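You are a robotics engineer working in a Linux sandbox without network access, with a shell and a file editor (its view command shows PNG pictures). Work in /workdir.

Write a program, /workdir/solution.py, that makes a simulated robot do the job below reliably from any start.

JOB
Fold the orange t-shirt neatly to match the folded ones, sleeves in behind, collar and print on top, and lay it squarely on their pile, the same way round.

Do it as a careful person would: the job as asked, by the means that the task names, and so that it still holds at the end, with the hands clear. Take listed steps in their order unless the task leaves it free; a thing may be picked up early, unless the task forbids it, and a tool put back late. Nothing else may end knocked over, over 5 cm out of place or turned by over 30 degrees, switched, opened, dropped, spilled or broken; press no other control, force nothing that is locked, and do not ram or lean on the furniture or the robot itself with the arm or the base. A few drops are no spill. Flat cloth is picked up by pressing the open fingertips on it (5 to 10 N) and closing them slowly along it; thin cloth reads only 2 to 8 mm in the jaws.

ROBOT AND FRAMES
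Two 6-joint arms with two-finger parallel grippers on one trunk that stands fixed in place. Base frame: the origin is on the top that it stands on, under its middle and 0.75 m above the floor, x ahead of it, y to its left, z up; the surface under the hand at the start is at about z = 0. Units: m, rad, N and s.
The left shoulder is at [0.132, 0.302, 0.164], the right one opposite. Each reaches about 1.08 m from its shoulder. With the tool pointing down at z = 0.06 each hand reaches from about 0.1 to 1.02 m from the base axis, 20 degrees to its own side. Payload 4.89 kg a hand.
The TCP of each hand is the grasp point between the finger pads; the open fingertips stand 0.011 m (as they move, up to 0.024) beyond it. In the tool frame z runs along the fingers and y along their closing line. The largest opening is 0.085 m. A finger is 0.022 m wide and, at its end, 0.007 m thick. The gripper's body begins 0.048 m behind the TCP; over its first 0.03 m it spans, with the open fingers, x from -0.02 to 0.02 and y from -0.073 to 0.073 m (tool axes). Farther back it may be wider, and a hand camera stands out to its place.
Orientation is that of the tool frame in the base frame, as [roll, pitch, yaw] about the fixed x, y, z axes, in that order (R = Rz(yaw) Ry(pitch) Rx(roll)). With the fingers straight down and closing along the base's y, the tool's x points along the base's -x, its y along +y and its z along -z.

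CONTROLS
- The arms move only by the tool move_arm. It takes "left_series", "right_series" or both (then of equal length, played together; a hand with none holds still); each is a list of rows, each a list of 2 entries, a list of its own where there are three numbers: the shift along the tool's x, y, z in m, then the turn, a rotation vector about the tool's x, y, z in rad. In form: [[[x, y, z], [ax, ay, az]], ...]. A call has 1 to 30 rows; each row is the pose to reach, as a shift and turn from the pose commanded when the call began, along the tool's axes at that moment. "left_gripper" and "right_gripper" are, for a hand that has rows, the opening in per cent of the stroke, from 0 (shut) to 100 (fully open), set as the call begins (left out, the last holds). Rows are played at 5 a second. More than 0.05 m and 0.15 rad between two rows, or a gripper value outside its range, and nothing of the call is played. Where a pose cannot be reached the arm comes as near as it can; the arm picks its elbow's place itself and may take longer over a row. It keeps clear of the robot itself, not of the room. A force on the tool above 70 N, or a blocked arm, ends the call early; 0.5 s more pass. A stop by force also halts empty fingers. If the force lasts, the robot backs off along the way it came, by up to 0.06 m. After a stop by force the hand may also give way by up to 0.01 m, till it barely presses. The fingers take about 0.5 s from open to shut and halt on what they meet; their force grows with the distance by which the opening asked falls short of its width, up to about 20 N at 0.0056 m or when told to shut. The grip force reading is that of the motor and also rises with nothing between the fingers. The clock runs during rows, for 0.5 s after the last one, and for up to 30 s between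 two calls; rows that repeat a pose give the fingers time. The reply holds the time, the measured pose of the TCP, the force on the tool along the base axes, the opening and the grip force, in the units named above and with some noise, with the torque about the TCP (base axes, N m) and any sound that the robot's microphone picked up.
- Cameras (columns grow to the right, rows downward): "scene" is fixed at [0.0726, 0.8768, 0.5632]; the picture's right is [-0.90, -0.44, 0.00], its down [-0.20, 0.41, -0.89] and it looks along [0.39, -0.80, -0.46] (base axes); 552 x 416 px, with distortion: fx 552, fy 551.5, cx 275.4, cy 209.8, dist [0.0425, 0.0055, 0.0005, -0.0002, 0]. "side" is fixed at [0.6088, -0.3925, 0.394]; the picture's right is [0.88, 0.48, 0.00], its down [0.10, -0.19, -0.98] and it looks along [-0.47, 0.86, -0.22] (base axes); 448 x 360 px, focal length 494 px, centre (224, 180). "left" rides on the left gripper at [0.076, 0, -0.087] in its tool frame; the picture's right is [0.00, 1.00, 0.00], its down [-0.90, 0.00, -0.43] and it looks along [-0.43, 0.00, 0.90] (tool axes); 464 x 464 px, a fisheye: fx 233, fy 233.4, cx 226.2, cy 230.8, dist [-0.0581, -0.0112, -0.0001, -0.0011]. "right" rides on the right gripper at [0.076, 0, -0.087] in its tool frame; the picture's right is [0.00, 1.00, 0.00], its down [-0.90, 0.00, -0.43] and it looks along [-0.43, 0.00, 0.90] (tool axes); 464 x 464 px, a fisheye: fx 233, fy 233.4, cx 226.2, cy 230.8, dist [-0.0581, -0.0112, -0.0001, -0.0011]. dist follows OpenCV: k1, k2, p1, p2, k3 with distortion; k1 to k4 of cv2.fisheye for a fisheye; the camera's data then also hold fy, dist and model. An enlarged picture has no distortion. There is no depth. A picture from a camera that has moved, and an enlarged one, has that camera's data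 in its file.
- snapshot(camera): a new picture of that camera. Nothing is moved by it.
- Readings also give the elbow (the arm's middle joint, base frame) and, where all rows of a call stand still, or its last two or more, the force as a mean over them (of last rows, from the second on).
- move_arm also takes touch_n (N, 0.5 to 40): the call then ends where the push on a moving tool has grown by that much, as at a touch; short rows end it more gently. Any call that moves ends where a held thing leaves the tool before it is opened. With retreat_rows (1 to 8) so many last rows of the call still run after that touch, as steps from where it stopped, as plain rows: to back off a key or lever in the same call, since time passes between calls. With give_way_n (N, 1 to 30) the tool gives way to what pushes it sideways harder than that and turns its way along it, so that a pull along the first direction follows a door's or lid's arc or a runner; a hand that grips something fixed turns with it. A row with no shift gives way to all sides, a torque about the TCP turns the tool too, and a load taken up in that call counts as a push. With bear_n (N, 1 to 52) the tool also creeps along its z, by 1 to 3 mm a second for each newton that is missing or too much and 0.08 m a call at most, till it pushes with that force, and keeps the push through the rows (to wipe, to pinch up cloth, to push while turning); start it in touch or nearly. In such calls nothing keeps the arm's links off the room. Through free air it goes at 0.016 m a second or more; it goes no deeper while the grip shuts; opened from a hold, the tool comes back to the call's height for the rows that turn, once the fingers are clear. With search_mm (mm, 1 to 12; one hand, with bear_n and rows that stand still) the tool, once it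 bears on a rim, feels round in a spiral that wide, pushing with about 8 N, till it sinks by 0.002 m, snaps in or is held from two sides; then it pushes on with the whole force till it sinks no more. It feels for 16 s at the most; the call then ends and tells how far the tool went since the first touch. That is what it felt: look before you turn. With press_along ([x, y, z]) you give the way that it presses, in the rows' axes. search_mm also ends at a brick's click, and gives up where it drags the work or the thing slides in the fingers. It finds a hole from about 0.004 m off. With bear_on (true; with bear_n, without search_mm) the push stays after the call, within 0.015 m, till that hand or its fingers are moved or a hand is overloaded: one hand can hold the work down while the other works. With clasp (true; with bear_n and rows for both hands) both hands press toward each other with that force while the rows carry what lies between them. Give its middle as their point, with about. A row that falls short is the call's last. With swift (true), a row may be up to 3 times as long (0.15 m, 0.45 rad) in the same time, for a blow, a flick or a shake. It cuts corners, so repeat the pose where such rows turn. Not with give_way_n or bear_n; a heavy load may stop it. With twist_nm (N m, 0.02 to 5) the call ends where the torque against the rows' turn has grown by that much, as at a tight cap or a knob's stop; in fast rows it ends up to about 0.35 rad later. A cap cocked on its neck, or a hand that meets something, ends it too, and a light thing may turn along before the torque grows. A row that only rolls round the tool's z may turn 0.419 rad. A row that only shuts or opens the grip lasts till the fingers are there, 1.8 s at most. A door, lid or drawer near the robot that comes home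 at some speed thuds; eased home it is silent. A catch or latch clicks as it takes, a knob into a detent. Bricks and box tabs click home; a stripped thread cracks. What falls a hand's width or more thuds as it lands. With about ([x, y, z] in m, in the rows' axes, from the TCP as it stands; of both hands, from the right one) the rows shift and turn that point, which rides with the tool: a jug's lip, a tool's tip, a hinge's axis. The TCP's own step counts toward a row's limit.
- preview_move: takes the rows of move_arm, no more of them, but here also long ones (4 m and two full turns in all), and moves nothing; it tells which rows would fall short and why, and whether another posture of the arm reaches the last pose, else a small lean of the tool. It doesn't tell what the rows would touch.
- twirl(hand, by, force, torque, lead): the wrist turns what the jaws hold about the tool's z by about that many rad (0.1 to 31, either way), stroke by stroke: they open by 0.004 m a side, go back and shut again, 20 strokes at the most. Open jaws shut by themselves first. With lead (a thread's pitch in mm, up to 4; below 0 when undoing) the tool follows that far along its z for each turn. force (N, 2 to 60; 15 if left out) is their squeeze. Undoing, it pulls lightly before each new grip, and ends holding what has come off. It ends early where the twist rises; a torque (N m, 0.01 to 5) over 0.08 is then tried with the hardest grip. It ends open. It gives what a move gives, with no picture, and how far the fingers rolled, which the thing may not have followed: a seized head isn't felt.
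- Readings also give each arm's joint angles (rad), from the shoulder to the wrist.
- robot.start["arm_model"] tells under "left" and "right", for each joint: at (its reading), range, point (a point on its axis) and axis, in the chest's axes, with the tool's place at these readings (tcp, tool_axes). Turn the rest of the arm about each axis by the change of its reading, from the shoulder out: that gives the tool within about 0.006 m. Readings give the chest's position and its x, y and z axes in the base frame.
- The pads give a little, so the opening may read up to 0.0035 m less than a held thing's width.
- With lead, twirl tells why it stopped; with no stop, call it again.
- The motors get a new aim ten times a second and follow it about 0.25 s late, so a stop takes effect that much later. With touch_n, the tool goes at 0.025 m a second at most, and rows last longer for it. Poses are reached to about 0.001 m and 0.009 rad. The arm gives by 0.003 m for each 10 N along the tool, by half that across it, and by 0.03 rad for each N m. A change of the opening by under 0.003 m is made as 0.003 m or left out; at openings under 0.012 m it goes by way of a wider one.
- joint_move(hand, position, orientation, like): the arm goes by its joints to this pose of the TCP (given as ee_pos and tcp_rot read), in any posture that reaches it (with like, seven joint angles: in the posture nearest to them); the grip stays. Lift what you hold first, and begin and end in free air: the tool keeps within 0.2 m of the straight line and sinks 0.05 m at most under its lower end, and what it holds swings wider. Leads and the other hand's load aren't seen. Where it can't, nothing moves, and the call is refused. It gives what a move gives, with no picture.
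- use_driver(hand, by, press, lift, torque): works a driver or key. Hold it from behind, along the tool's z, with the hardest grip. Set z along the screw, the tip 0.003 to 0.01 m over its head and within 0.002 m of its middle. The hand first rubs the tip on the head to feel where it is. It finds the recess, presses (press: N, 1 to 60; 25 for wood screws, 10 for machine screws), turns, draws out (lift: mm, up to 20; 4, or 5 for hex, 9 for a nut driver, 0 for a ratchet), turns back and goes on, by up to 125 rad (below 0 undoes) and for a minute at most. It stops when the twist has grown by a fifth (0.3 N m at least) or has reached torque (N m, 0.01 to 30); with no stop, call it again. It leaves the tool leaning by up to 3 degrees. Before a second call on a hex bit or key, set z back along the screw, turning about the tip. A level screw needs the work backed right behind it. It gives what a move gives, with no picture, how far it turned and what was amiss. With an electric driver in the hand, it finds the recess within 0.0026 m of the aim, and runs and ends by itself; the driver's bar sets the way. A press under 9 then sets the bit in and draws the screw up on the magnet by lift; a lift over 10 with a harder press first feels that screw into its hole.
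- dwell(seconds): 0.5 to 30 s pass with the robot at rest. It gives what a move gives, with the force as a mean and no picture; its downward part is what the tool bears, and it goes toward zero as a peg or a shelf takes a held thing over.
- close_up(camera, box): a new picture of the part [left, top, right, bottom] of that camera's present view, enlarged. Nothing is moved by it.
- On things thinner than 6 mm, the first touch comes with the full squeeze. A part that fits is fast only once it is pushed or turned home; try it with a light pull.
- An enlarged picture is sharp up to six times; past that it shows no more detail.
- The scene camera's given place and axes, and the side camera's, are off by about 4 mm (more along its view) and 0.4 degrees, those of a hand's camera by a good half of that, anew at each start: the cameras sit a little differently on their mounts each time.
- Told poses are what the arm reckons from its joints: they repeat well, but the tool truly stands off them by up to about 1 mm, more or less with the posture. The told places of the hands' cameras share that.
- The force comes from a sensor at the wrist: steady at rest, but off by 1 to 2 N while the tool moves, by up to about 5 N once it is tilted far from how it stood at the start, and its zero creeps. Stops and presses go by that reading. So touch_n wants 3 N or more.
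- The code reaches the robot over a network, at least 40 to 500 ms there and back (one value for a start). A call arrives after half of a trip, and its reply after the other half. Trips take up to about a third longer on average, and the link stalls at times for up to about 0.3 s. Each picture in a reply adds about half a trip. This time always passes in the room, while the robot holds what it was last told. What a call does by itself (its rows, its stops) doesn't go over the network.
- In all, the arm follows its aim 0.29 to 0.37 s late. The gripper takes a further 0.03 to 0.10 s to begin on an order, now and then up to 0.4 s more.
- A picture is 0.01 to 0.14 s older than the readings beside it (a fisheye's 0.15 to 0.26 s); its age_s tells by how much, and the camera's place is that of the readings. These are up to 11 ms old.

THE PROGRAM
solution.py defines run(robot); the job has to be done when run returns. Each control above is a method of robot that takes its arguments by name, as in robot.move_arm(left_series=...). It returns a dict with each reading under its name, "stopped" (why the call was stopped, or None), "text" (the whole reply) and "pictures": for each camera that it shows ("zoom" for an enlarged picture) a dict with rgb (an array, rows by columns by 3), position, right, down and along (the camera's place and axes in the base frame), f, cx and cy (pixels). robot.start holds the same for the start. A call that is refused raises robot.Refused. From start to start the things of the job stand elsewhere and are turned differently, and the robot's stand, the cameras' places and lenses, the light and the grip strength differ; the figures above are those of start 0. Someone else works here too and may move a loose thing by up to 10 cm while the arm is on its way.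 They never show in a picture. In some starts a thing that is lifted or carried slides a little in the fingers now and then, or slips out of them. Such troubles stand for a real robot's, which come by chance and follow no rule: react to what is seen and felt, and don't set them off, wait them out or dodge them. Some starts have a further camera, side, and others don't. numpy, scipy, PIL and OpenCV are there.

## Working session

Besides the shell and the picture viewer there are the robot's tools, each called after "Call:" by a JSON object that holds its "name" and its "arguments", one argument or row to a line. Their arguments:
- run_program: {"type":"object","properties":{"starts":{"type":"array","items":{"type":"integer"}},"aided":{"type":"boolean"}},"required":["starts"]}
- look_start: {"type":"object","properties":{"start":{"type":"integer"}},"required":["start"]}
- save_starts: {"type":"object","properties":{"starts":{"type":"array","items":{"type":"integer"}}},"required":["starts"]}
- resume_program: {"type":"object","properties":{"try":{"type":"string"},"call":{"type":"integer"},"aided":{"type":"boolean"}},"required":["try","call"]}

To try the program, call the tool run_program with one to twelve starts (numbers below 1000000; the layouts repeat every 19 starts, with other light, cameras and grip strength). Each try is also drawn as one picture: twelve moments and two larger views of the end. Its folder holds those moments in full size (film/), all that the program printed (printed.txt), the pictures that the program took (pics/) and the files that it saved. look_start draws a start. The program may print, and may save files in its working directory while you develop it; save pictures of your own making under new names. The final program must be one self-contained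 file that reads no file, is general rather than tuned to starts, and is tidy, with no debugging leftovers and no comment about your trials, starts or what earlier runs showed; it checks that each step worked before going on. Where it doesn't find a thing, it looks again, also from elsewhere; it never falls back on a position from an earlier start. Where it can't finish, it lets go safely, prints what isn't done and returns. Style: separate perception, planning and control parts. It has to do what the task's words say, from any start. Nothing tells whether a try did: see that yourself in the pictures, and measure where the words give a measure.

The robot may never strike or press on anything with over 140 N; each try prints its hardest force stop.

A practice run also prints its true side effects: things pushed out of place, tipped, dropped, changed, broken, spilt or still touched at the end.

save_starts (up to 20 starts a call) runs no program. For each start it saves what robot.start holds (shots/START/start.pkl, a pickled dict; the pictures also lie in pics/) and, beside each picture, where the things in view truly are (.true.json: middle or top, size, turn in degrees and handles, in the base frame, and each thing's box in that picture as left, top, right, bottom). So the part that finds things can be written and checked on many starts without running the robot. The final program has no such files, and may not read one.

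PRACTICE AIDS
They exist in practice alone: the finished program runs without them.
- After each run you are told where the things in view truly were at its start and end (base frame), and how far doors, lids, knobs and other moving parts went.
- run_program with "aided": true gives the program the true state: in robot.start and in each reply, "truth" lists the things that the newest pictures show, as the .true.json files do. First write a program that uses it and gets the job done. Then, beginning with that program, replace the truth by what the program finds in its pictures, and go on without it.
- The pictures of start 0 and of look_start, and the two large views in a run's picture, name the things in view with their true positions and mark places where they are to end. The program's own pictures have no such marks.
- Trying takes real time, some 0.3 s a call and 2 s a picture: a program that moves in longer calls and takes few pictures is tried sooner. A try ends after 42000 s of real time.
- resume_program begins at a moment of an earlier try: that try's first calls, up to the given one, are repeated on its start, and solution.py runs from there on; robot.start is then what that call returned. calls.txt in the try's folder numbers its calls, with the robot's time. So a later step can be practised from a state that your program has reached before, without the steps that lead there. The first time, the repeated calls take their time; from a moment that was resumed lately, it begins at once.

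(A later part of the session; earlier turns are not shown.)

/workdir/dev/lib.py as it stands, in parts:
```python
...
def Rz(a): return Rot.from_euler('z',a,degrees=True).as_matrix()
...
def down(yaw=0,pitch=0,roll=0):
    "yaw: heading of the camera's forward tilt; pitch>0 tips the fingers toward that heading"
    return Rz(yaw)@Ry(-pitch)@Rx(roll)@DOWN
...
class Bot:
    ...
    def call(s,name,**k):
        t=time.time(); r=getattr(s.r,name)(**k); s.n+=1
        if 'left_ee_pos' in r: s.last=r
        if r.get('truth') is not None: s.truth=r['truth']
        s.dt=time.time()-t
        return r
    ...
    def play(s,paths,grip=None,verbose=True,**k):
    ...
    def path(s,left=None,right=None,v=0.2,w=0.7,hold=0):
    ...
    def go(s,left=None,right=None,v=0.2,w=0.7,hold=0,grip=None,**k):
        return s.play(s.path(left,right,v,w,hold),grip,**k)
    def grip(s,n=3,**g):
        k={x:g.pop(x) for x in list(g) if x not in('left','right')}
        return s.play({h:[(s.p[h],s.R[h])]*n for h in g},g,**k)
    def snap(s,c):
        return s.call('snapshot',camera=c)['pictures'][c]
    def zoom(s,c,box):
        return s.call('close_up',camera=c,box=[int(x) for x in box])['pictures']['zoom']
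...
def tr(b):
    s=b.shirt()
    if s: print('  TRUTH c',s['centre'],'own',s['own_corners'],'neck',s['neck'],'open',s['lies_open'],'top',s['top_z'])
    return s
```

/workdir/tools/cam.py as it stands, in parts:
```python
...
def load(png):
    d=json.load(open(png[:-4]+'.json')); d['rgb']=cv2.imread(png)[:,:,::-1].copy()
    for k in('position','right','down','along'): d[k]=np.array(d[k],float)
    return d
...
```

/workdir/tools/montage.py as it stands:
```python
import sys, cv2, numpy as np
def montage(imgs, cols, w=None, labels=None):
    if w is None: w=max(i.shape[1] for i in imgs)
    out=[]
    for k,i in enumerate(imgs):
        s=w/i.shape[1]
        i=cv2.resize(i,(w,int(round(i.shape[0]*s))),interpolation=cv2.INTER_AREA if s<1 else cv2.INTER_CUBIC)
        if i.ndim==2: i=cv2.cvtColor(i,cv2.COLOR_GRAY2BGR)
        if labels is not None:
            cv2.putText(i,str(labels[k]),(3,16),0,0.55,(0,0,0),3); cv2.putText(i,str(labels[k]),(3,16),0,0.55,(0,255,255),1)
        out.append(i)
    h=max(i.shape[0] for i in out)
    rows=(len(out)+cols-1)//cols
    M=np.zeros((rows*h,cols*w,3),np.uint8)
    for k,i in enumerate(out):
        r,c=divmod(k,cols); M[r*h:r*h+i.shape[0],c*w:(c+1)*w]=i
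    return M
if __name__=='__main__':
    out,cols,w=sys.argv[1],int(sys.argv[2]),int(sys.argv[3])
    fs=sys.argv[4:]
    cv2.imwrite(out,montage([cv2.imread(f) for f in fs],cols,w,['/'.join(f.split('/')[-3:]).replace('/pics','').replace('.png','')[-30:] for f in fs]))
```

View /workdir/viz/a.png

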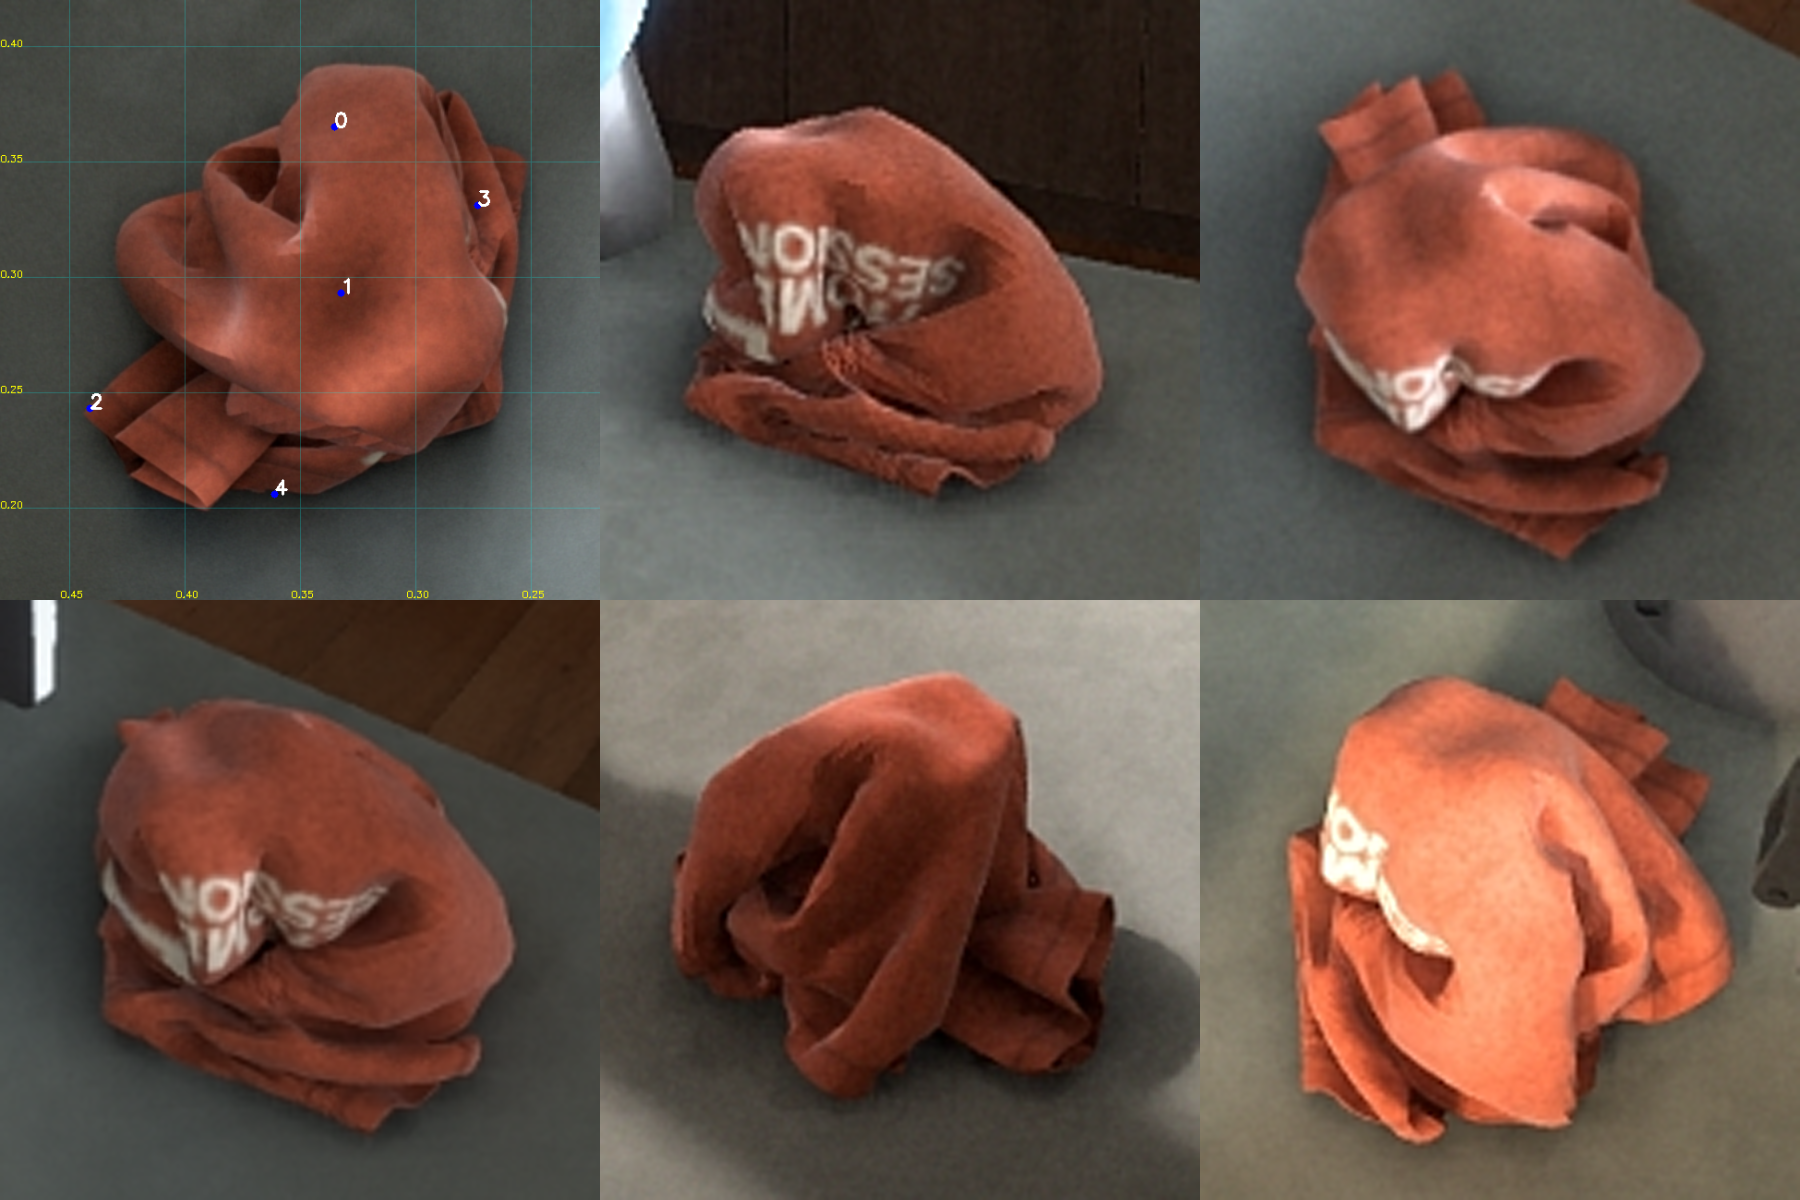

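```bash
cd /workdir; cat >> dev/lib.py <<'EOF'
def ext(o): return 0.024-0.057*(1-np.sqrt(1-((o/2-0.005)/0.057)**2))
def pinch(b,T,o=0.045,z0=0.0,above=0.07):
    "T: hand -> (x,y,yaw)"
    b.go(**{h:[((t[0],t[1],z0+above),down(t[2]))] for h,t in T.items()},grip={h:o/0.085*100 for h in T},v=0.24)
    b.go(**{h:[(t[0],t[1],z0+ext(o)+0.0005)] for h,t in T.items()},v=0.1)
    b.grip(n=1,**{h:0 for h in T})
def which(robot):
    import pickle
    for i in range(19):
        s=pickle.load(open('/workdir/shots/%d/start.pkl'%i,'rb'))
        if np.allclose(s['left_ee_pos'],robot.start['left_ee_pos'],atol=2e-3) and np.allclose(s['right_ee_pos'],robot.start['right_ee_pos'],atol=2e-3): return i
def u2(a): return np.array([np.cos(np.radians(a)),np.sin(np.radians(a))])
EOF
cat > solution.py <<'EOF'
import sys
sys.path.insert(0,'/workdir/dev')
from lib import *
def run(robot):
    print(time.ctime())
    b=Bot(robot); s=tr(b); c=np.array(s['centre']); k=which(robot)
    d=np.array(s['neck'])-c; nd=np.degrees(np.arctan2(d[1],d[0]))%360
    if k in (5,12):
        G=c+Rz(nd-165)@np.array([-0.053,0.065,0]); yaw=nd-40-180
        b.go(left=[((G[0],G[1],0.2),down(yaw))],right=[((0.4,-0.2,0.35),down(0))])
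        pinch(b,{'left':(G[0],G[1],yaw)},o=0.06)
        b.snap('left')
        b.go(left=[((G[0],G[1]-0.03,0.2),down(yaw)),((0.4,0.1,0.68),down(-90,20))],right=[(0.4,-0.25,0.35),((0.4,-0.3,0.35),down(90,65))],hold=2)
        b.snap('right'); tr(b)
        b.go(left=[((0.4,-0.05,0.68),down(-90,20)),((0.4,-0.03,0.6),down(-90,20)),((0.4,0.42,0.15),down(-90,20))],right=[(0.4,-0.35,0.35),(0.4,-0.35,0.35),((0.4,-0.1,0.35),down(90,0))])
        b.snap('right'); b.snap('left'); s=tr(b)
        B=np.array(s['own_corners'][3])
        pinch(b,{'right':(B[0],B[1]+0.015,90)},o=0.05)
        b.snap('right')
        b.go(left=[((0.4,0.36,0.2),down(-90,10)),((0.45,0.3,0.5),down(-90,0))],right=[(B[0],B[1],0.2),((0.45,-0.15,0.5),down(90,0))],hold=2)
        b.snap('right'); b.snap('left'); b.snap('scene'); b.snap('side'); tr(b)
    else:
        b.go(left=[((c[0],c[1],0.2),down(0))],right=[((0.4,-0.2,0.35),down(0))])
        b.go(left=[((c[0],c[1],0.085),down(0))])
        b.grip(left=0,n=1)
        b.go(left=[((c[0],c[1],0.35),down(0)),((0.4,0.05,0.35),down(0)),((0.4,0.05,0.29),down(0)),((0.4,0.33,0.06),down(0))])
        b.go(right=[((0.4,0.0,0.3),down(0))])
        b.snap('right'); tr(b)
        b.grip(left=100,n=1)
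        b.go(left=[(0.4,0.33,0.3),(0.4,0.45,0.3)],right=[(0.4,0.1,0.3),(0.4,0.2,0.3)])
        b.snap('right'); tr(b)
        for i in range(3):
            b.call('dwell',seconds=1.5); print(b.dt)
    print(time.ctime())
EOF
```

```text
(no output)
```

Call:
{"name": "run_program", "arguments": {
  "starts": [5,12,16,0],
  "aided": true
}}

```text
start 5: the program ran to its end; ended at 34 s after 19 calls; force stops 1, the hardest at 70 N; side effects: band shirt is still touched; picture: runs/007_start5/film.png
truly, at the start (base frame, m): orange t-shirt middle [0.396, 0.334, 0.034], its own corners (two of the hem, then the upper outer ends) [[0.467, 0.37, 0.001], [0.406, 0.331, 0.001], [0.308, 0.4, 0.001], [0.469, 0.3, 0.001]], the middle of its top edge [0.316, 0.312, 0.01], 18% lying open
truly, at the end (base frame, m): orange t-shirt middle [0.439, 0.279, 0.313], its own corners (two of the hem, then the upper outer ends) [[0.462, 0.314, 0.07], [0.448, 0.347, 0.23], [0.452, 0.322, 0.471], [0.444, 0.28, 0.17]], the middle of its top edge [0.467, 0.306, 0.421], 10% lying open; window handle middle [0.779, 0.006, 0.377], turned to 0.0 degrees (shut 0.0, open 90.0); window sash middle [0.854, -0.266, 0.64], turned to 0.0 degrees (shut 0.0, open 80.0)
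truly, parts that move: synthesizer tune knob turns from 0 (shut) to 270 (open) degrees: 135 at the start, 135 to 135 on the way, 135 at the end; window handle turns from 0 (shut) to 90 (open) degrees: 0 at the start, 0 to 0 on the way, 0 at the end; window sash turns from 0 (shut) to 80 (open) degrees: 0 at the start, 0 to 0 on the way, 0 at the end
Mon Dec 28 06:33:13 2026
  TRUTH c [0.396, 0.334, 0.034] own [[0.467, 0.37, 0.001], [0.406, 0.331, 0.001], [0.308, 0.4, 0.001], [0.469, 0.3, 0.001]] neck [0.316, 0.312, 0.01] open 0.18 top 0.113
#1 t=2.3 (3s) l [0.3179, 0.3634, 0.2002] o=0.0851 F=[0.0, -0.3, 0.2] r [0.3998, -0.2002, 0.35] o=0.0851 F=[0.4, 0.2, 0.2] 
#2 t=4.0 (4s) l [0.3176, 0.3632, 0.0703] o=0.0605 F=[-0.1, -0.2, 0.5] 
#3 t=5.7 (15s) l [0.3185, 0.3626, 0.0226] o=0.0621 F=[-3.0, -3.3, 15.3] 
#4 t=8.1 (46s) l [0.3202, 0.3642, 0.0287] o=0.0060 F=[-0.9, 0.4, 4.2] stopped in row 1 (left hand): the force on the tool passed its limit at 70 N (the readings are from after the stop); the commanded pose is now the measured one stops so far: 1, the hardest at 70 N stopped in row 1 (left hand): the force on the tool passed its limit at 70 N (the readings are from after the stop); the commanded pose is now the measured one
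#6 t=14.1 (120s) l [0.3983, 0.0976, 0.6767] o=0.0048 F=[-0.4, -0.3, -0.1] r [0.4, -0.3002, 0.3497] o=0.0851 F=[1.0, 0.2, -1.1]  stops so far: 1, the hardest at 70 N
  TRUTH c [0.39, 0.064, 0.501] own [[0.394, 0.093, 0.253], [0.326, 0.06, 0.416], [0.402, 0.108, 0.643], [0.369, 0.064, 0.36]] neck [0.421, 0.077, 0.606] open 0.09 top 0.691
#8 t=16.6 (41s) l [0.3975, -0.0427, 0.6744] o=0.0048 F=[-0.4, -0.2, -0.1] r [0.3996, -0.3501, 0.3499] o=0.0851 F=[1.1, -0.2, -1.6]  left hand out of reach, approached as far as the arm can: row 4 (row 4: joint 3 at its end (1 is at the shoulder); short by 0.01 m and 0.0 rad) stops so far: 1, the hardest at 70 N
  TRUTH c [0.389, -0.077, 0.498] own [[0.4, -0.053, 0.251], [0.321, -0.063, 0.413], [0.402, -0.032, 0.64], [0.368, -0.074, 0.358]] neck [0.421, -0.066, 0.604] open 0.09 top 0.688
#11 t=20.7 (54s) r [0.3686, -0.0595, 0.0696] o=0.0499 F=[0.2, -0.2, 0.0]  stops so far: 1, the hardest at 70 N
#12 t=22.4 (35s) r [0.3684, -0.0595, 0.0211] o=0.0499 F=[-0.5, -0.8, 3.4]  stops so far: 1, the hardest at 70 N
#13 t=24.4 (49s) r [0.3697, -0.0591, 0.0241] o=0.0000 F=[1.9, 0.6, 10.3]  stops so far: 1, the hardest at 70 N
#15 t=31.7 (136s) l [0.4488, 0.3002, 0.4995] o=0.0048 F=[-0.3, -0.6, -0.4] r [0.4507, -0.149, 0.4993] o=0.0000 F=[0.1, 0.4, -0.1]  stops so far: 1, the hardest at 70 N
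  TRUTH c [0.439, 0.279, 0.313] own [[0.461, 0.314, 0.07], [0.447, 0.347, 0.23], [0.452, 0.322, 0.471], [0.443, 0.28, 0.17]] neck [0.466, 0.306, 0.421] open 0.1 top 0.51
Mon Dec 28 06:43:16 2026

start 12: the program ran to its end; ended at 29 s after 19 calls; force stops 1, the hardest at 70 N; side effects: band shirt is still touched; picture: runs/007_start12/film.png
truly, at the start (base frame, m): orange t-shirt middle [0.449, 0.492, 0.034], its own corners (two of the hem, then the upper outer ends) [[0.526, 0.512, 0.001], [0.459, 0.487, 0.001], [0.378, 0.575, 0.001], [0.514, 0.442, 0.001]], the middle of its top edge [0.367, 0.487, 0.01], 18% lying open; folded orange t-shirt middle [0.185, -0.069, 0.031], turned -89.0 degrees; folded orange t-shirt middle [0.193, -0.067, 0.01], turned -90.0 degrees
truly, at the end (base frame, m): orange t-shirt middle [0.446, 0.273, 0.313], its own corners (two of the hem, then the upper outer ends) [[0.444, 0.324, 0.064], [0.417, 0.221, 0.232], [0.455, 0.323, 0.473], [0.457, 0.296, 0.17]], the middle of its top edge [0.47, 0.3, 0.419], 8% lying open; window handle middle [0.829, 0.156, 0.377], turned to 0.0 degrees (shut 0.0, open 90.0)
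truly, parts that move: synthesizer tune knob turns from 0 (shut) to 270 (open) degrees: 135 at the start, 135 to 135 on the way, 135 at the end; synthesizer speed knob turns from 0 (shut) to 270 (open) degrees: 135 at the start, 135 to 135 on the way, 135 at the end; synthesizer decay knob turns from 0 (shut) to 270 (open) degrees: 135 at the start, 135 to 135 on the way, 135 at the end; window handle turns from 0 (shut) to 90 (open) degrees: 0 at the start, 0 to 0 on the way, 0 at the end
Mon Dec 28 06:33:13 2026
  TRUTH c [0.449, 0.492, 0.034] own [[0.526, 0.512, 0.001], [0.459, 0.487, 0.001], [0.378, 0.575, 0.001], [0.514, 0.442, 0.001]] neck [0.367, 0.487, 0.01] open 0.18 top 0.113
#1 t=2.3 (3s) l [0.3778, 0.5371, 0.1999] o=0.0852 F=[0.3, -0.6, 0.5] r [0.3997, -0.2005, 0.3503] o=0.0852 F=[0.3, 0.2, -0.1] 
#2 t=3.7 (4s) l [0.3784, 0.537, 0.07] o=0.0604 F=[-0.2, -0.1, 0.4] 
#3 t=5.1 (13s) l [0.3788, 0.5368, 0.0229] o=0.0619 F=[-2.5, -3.3, 15.0] 
#4 t=7.8 (52s) l [0.3793, 0.538, 0.0302] o=0.0053 F=[0.0, 0.2, 4.9] stopped in row 1 (left hand): the force on the tool passed its limit at 70 N (the readings are from after the stop); the commanded pose is now the measured one stops so far: 1, the hardest at 70 N stopped in row 1 (left hand): the force on the tool passed its limit at 70 N (the readings are from after the stop); the commanded pose is now the measured one
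#6 t=13.3 (118s) l [0.3991, 0.0994, 0.6752] o=0.0048 F=[-0.6, 0.3, 0.8] r [0.3999, -0.3004, 0.3501] o=0.0852 F=[-0.6, 0.8, 0.5]  stops so far: 1, the hardest at 70 N
  TRUTH c [0.395, 0.056, 0.511] own [[0.389, -0.011, 0.274], [0.456, 0.088, 0.457], [0.406, 0.112, 0.643], [0.371, 0.108, 0.368]] neck [0.429, 0.091, 0.608] open 0.09 top 0.69
#8 t=15.1 (37s) l [0.3988, -0.0415, 0.674] o=0.0048 F=[-0.1, 0.7, 0.6] r [0.399, -0.3504, 0.3506] o=0.0852 F=[-1.1, 0.5, 0.2]  left hand out of reach, approached as far as the arm can: row 4 (row 4: joint 3 at its end (1 is at the shoulder); short by 0.01 m and 0.0 rad) stops so far: 1, the hardest at 70 N
  TRUTH c [0.393, -0.08, 0.509] own [[0.368, -0.14, 0.27], [0.452, -0.046, 0.456], [0.406, -0.029, 0.642], [0.374, -0.018, 0.369]] neck [0.43, -0.052, 0.607] open 0.08 top 0.688
#11 t=18.2 (54s) r [0.3743, -0.0042, 0.0687] o=0.0499 F=[0.4, -0.5, 0.3]  stops so far: 1, the hardest at 70 N
#12 t=19.6 (23s) r [0.3745, -0.0039, 0.021] o=0.0499 F=[-0.4, -0.5, 5.1]  stops so far: 1, the hardest at 70 N
#13 t=21.6 (37s) r [0.3735, -0.0041, 0.0239] o=0.0000 F=[-3.0, -1.3, 13.0]  stops so far: 1, the hardest at 70 N
#15 t=28.2 (140s) l [0.4488, 0.3002, 0.4989] o=0.0048 F=[-0.4, -0.4, -1.0] r [0.4499, -0.1491, 0.4986] o=0.0000 F=[0.4, 0.4, 0.0]  stops so far: 1, the hardest at 70 N
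  TRUTH c [0.446, 0.272, 0.313] own [[0.443, 0.323, 0.064], [0.419, 0.219, 0.232], [0.455, 0.323, 0.473], [0.457, 0.296, 0.17]] neck [0.47, 0.301, 0.419] open 0.09 top 0.511
Mon Dec 28 06:41:48 2026

start 16: the program ran to its end; ended at 27 s after 12 calls; force stops 0; side effects: none; picture: runs/007_start16/film.png
truly, at the start (base frame, m): orange t-shirt middle [0.318, 0.357, 0.034], its own corners (two of the hem, then the upper outer ends) [[0.397, 0.371, 0.001], [0.327, 0.351, 0.001], [0.253, 0.445, 0.001], [0.379, 0.303, 0.001]], the middle of its top edge [0.236, 0.358, 0.01], 18% lying open; window handle middle [0.779, 0.006, 0.377], turned to 0.0 degrees (shut 0.0, open 90.0)
truly, at the end (base frame, m): orange t-shirt middle [0.405, 0.235, 0.021], its own corners (two of the hem, then the upper outer ends) [[0.44, 0.237, 0.002], [0.42, 0.227, 0.008], [0.309, 0.109, 0.004], [0.485, 0.176, 0.001]], the middle of its top edge [0.418, 0.122, 0.011], 28% lying open; window handle middle [0.779, 0.006, 0.377], turned to 0.0 degrees (shut 0.0, open 90.0)
truly, parts that move: window handle turns from 0 (shut) to 90 (open) degrees: 0 at the start, 0 to 0 on the way, 0 at the end
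Mon Dec 28 06:33:13 2026
  TRUTH c [0.318, 0.357, 0.034] own [[0.397, 0.371, 0.001], [0.327, 0.351, 0.001], [0.253, 0.445, 0.001], [0.379, 0.303, 0.001]] neck [0.236, 0.358, 0.01] open 0.18 top 0.113
#1 t=2.2 (3s) l [0.3173, 0.3569, 0.1995] o=0.0851 F=[0.5, 0.0, -0.1] r [0.3991, -0.2001, 0.3501] o=0.0851 F=[0.0, 0.3, -0.5] 
#2 t=3.6 (6s) l [0.3175, 0.3563, 0.0846] o=0.0851 F=[0.2, -0.1, 1.0] 
#3 t=6.6 (41s) l [0.3176, 0.3564, 0.0846] o=0.0048 F=[0.4, -0.1, 0.7] 
#4 t=12.9 (111s) l [0.399, 0.3303, 0.0595] o=0.0048 F=[0.0, -0.6, 0.5] 
#5 t=14.9 (39s) r [0.3999, 0.0005, 0.2996] o=0.0851 F=[0.4, -1.0, -0.5] 
  TRUTH c [0.405, 0.235, 0.022] own [[0.44, 0.237, 0.002], [0.419, 0.228, 0.008], [0.309, 0.11, 0.004], [0.486, 0.176, 0.001]] neck [0.418, 0.123, 0.013] open 0.27 top 0.079
#7 t=16.7 (21s) l [0.3991, 0.3299, 0.0596] o=0.0851 F=[0.0, -0.5, 0.6] 
#8 t=19.4 (15s) l [0.3997, 0.4502, 0.3001] o=0.0851 F=[0.3, -0.3, 0.0] r [0.3994, 0.2002, 0.2996] o=0.0851 F=[-0.6, -0.6, -0.3] 
  TRUTH c [0.405, 0.235, 0.021] own [[0.44, 0.237, 0.002], [0.42, 0.227, 0.008], [0.309, 0.109, 0.004], [0.485, 0.176, 0.001]] neck [0.418, 0.122, 0.011] open 0.28 top 0.065
3.059953212738037
2.931835412979126
2.7980234622955322
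Mon Dec 28 06:37:26 2026

start 0: the program ran to its end; ended at 30 s after 12 calls; force stops 0; side effects: none; picture: runs/007_start0/film.png
truly, at the start (base frame, m): orange t-shirt middle [0.285, 0.34, 0.034], its own corners (two of the hem, then the upper outer ends) [[0.365, 0.335, 0.001], [0.293, 0.332, 0.001], [0.243, 0.441, 0.001], [0.331, 0.273, 0.001]], the middle of its top edge [0.206, 0.361, 0.01], 18% lying open; window handle middle [0.779, 0.006, 0.377], turned to 0.0 degrees (shut 0.0, open 90.0)
truly, at the end (base frame, m): orange t-shirt middle [0.401, 0.234, 0.021], its own corners (two of the hem, then the upper outer ends) [[0.468, 0.211, 0.002], [0.401, 0.238, 0.006], [0.319, 0.101, 0.002], [0.484, 0.138, 0.001]], the middle of its top edge [0.39, 0.144, 0.002], 28% lying open; window handle middle [0.779, 0.006, 0.377], turned to 0.0 degrees (shut 0.0, open 90.0)
truly, parts that move: window handle turns from 0 (shut) to 90 (open) degrees: 0 at the start, 0 to 0 on the way, 0 at the end
Mon Dec 28 06:33:13 2026
  TRUTH c [0.285, 0.34, 0.034] own [[0.365, 0.335, 0.001], [0.293, 0.332, 0.001], [0.243, 0.441, 0.001], [0.331, 0.273, 0.001]] neck [0.206, 0.361, 0.01] open 0.18 top 0.113
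#1 t=2.2 (3s) l [0.2845, 0.3399, 0.1994] o=0.0852 F=[0.1, 0.0, -0.1] r [0.3999, -0.1998, 0.3502] o=0.0852 F=[-0.2, 0.2, 0.0] 
#2 t=3.7 (6s) l [0.2844, 0.3399, 0.0851] o=0.0852 F=[0.3, -0.6, 0.6] 
#3 t=9.6 (99s) l [0.2845, 0.34, 0.0851] o=0.0077 F=[0.2, -0.1, 0.9] 
#4 t=15.9 (101s) l [0.3999, 0.3299, 0.0604] o=0.0072 F=[0.2, 0.0, 0.2] 
#5 t=18.1 (38s) r [0.3999, 0.0006, 0.2998] o=0.0852 F=[-0.2, -0.2, 0.3] 
  TRUTH c [0.401, 0.236, 0.024] own [[0.468, 0.211, 0.002], [0.401, 0.239, 0.007], [0.32, 0.101, 0.006], [0.484, 0.138, 0.001]] neck [0.39, 0.145, 0.003] open 0.27 top 0.08
#7 t=20.2 (22s) l [0.3998, 0.3297, 0.0604] o=0.0852 F=[0.2, 0.1, 0.1] 
#8 t=22.9 (16s) l [0.3997, 0.45, 0.3002] o=0.0852 F=[0.3, -0.3, -0.5] r [0.4, 0.2004, 0.2995] o=0.0852 F=[-0.4, 0.3, 0.4] 
  TRUTH c [0.401, 0.234, 0.021] own [[0.468, 0.211, 0.002], [0.401, 0.238, 0.006], [0.319, 0.101, 0.002], [0.484, 0.138, 0.001]] neck [0.39, 0.144, 0.002] open 0.28 top 0.071
2.9661037921905518
2.874626636505127
2.9955785274505615
Mon Dec 28 06:38:15 2026
```

```bash
cd /workdir; python3 tools/montage.py viz/a.png 5 390 $(ls runs/007_start5/pics/*.png | grep -v /000_) $(ls runs/007_start16/pics/*.png runs/007_start0/pics/*.png | grep -v /000_)
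```

```text
(no output)
```

View /workdir/viz/a.png

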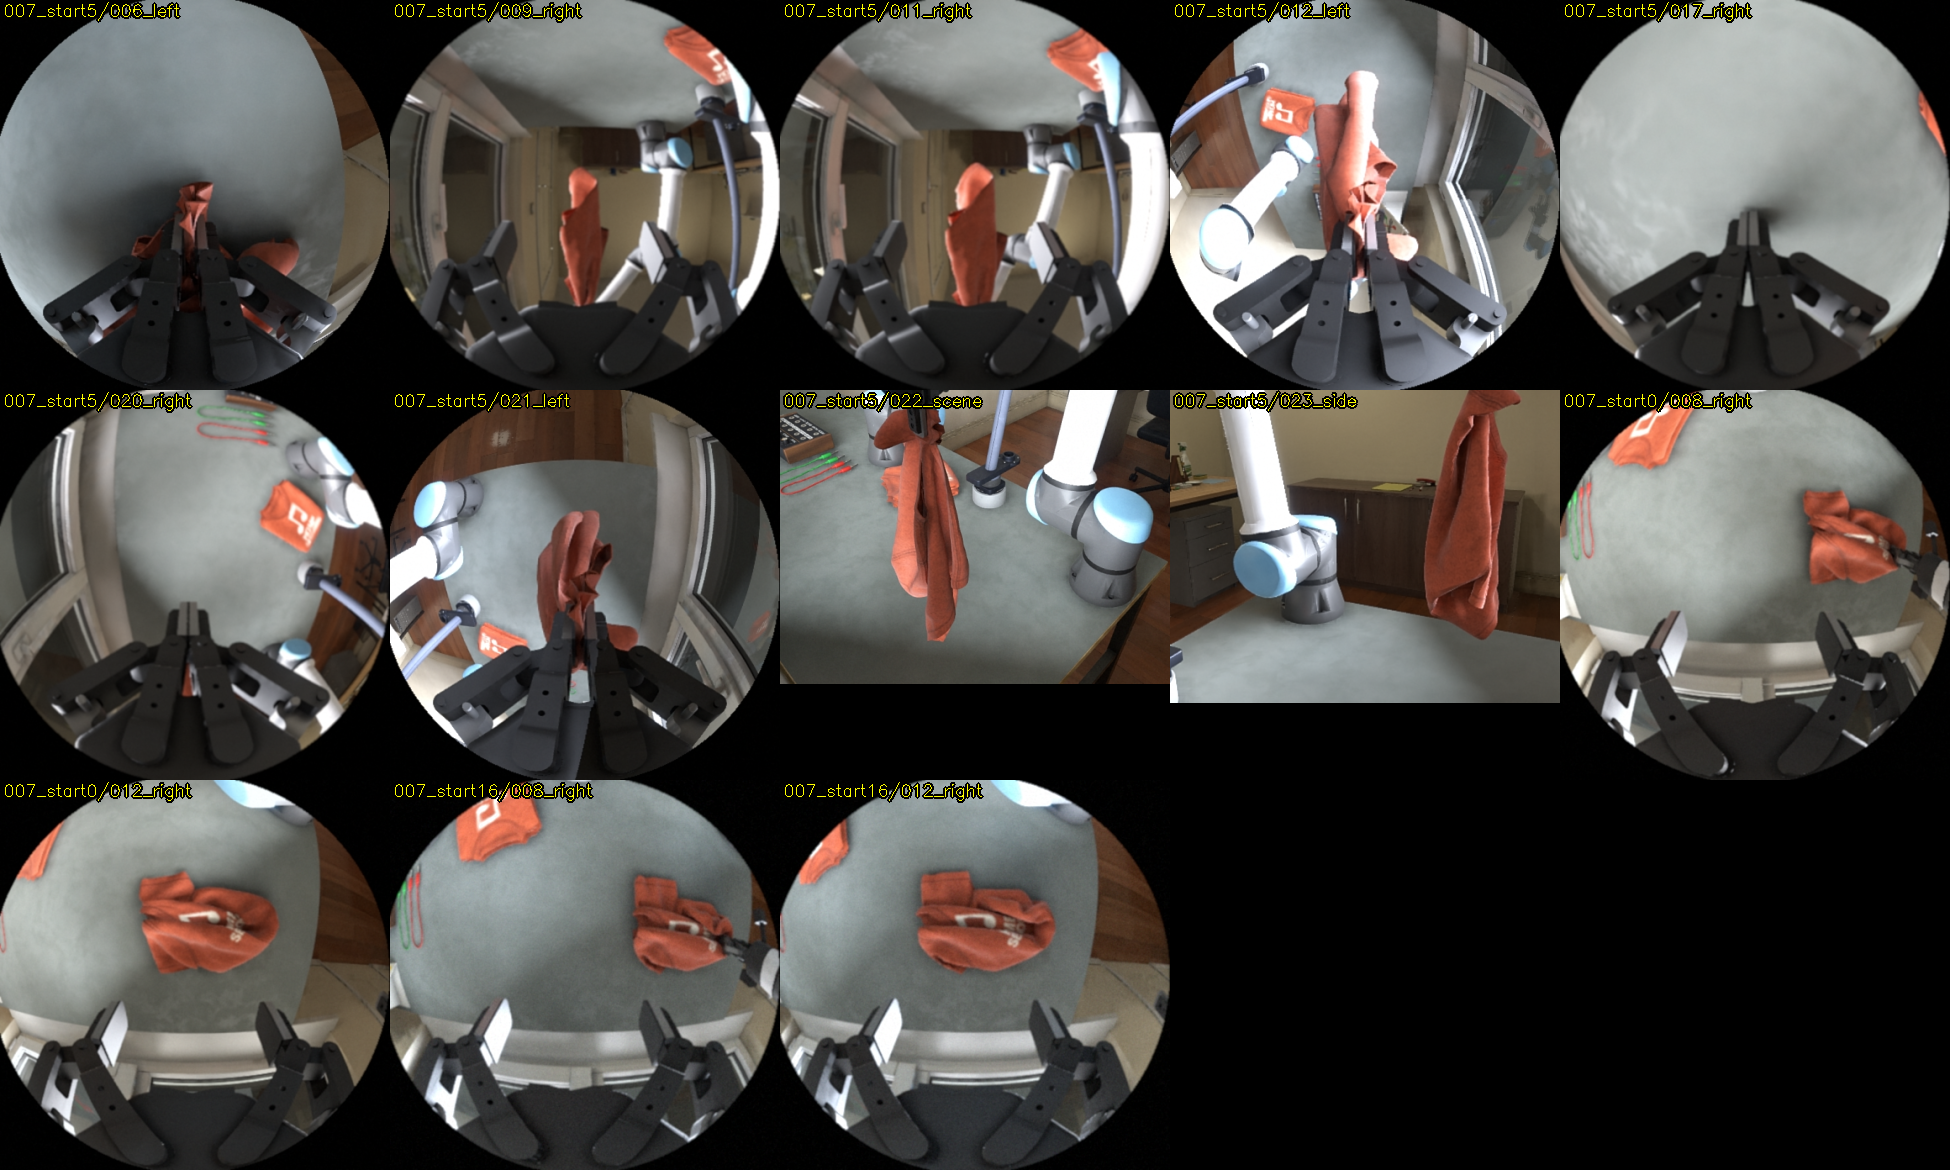

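```bash
cd /workdir; cat >> dev/lib.py <<'EOF'
def startno(): return int(os.getcwd().split('start')[-1].split('_')[0])
def pinch2(b,T,o=0.045,force=6,z0=0.0,above=0.06,near=0.010,n=3,mode=0):
    "T: hand -> (x,y,yaw)"
    b.go(**{h:[((t[0],t[1],z0+above),down(t[2])),((t[0],t[1],z0+ext(o)+near),down(t[2]))] for h,t in T.items()},grip={h:o/0.085*100 for h in T},v=0.24)
    if mode==0:
        b.play({h:[(b.p[h],b.R[h])]*n for h in T},bear_n=force)
        b.play({h:[(b.p[h],b.R[h])]*1 for h in T},{h:0 for h in T},bear_n=force)
    elif mode==1:
        b.play({h:[(b.p[h],b.R[h])]*n for h in T},bear_n=force)
        b.play({h:[(b.p[h]+[0,0,0.0015*i],b.R[h]) for i in (1,2,3)] for h in T},{h:0 for h in T})
    else:
        b.play({h:[(b.p[h]+[0,0,0.001*i],b.R[h]) for i in (1,2,3)] for h in T},{h:0 for h in T})
EOF
cat > solution.py <<'EOF'
import sys
sys.path.insert(0,'/workdir/dev')
from lib import *
V={0:(-90,0,0.085),19:(-105,1,0.085),38:(-75,2,0.085),5:(-90,1,0.075),24:(-105,0,0.095),43:(-120,2,0.075),12:(-90,2,0.095),31:(-60,0,0.085),13:(-105,2,0.085),32:(-90,0,0.065),16:(-75,1,0.085),35:(-120,0,0.085)}
def run(robot):
    print(time.ctime())
    b=Bot(robot); s=tr(b); c=np.array(s['centre']); rel,mode,zg=V[startno()]
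    d=np.array(s['neck'])-c; nd=np.degrees(np.arctan2(d[1],d[0]))%360
    drag=nd+rel      # world direction, at the grasp, that is to become the drag direction
    y0=drag-90 if startno()%2==0 else drag-45; y1=y0-drag   # drag toward +x
    b.go(left=[((c[0],c[1],0.2),down(y0)),((c[0],c[1],zg),down(y0))],right=[((0.4,-0.25,0.35),down(0))]*2,v=0.24)
    b.play({'left':[(b.p['left']+[0,0,0.0005*i],b.R['left']) for i in (1,2,3,4)]},{'left':0})
    b.go(left=[((c[0],c[1],0.2),down(y0)),((0.28,0.2,0.36),down(y1)),((0.27,0.18,0.29),down(y1)),((0.55,0.18,0.06),down(y1))],v=0.24)
    b.go(left=[(0.55,0.18,0.062),(0.55,0.18,0.064),(0.55,0.18,0.2),((0.42,0.18,0.3),down(0))],grip={'left':100},v=0.24)
    b.snap('left'); s=tr(b)
    A,B=np.array(s['own_corners'][2]),np.array(s['own_corners'][3])
    if A[1]<B[1]: A,B=B,A
    m=np.array(s['centre']); 
    def inw(P): v=(m-P)[:2]; return P[:2]+0.018*v/np.linalg.norm(v)
    a,bb=inw(A),inw(B)
    if np.linalg.norm(a-bb)<0.13: print('too near'); return
    b.go(left=[((a[0],a[1],0.15),down(-90))],right=[((bb[0],bb[1],0.15),down(90))],v=0.24)
    b.snap('left'); b.snap('right')
    pinch2(b,{'left':(*a,-90),'right':(*bb,90)},o=0.05,mode=mode,near=0.006 if mode==2 else 0.012)
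    b.go(left=[(a[0],a[1]+0.02,0.15),(0.33,0.33,0.5)],right=[(bb[0],bb[1]-0.02,0.15),(0.33,0.0,0.5)],v=0.24)
    tr(b); b.snap('scene')
    for i in range(8):
        r=b.go(left=[b.p['left']+[0,0.0125,0]],right=[b.p['right']-[0,0.0125,0]],v=0.24)
        if r['right_force'][1]-r['left_force'][1]>4: break
    s=tr(b); b.snap('scene'); b.snap('left'); b.snap('right')
    yl,yr=b.p['left'][1]-0.005,b.p['right'][1]+0.005
    b.go(left=[(0.22,yl,0.5),(0.22,yl,0.42),(0.60,yl,0.05),(0.63,yl,0.03)],right=[(0.22,yr,0.5),(0.22,yr,0.42),(0.60,yr,0.05),(0.63,yr,0.03)],v=0.24)
    tr(b)
    b.go(left=[(0.63,yl,0.032),(0.63,yl,0.034),(0.63,yl,0.15),((0.5,0.5,0.35),down(0))],right=[(0.63,yr,0.032),(0.63,yr,0.034),(0.63,yr,0.15),((0.47,0.16,0.4),down(0))],grip={'left':70,'right':70},v=0.24)
    b.grip(n=1,right=100)
    b.snap('right'); b.zoom('right',[76,20,376,320]); tr(b)
    print(time.ctime())
EOF
```

```text
(no output)
```

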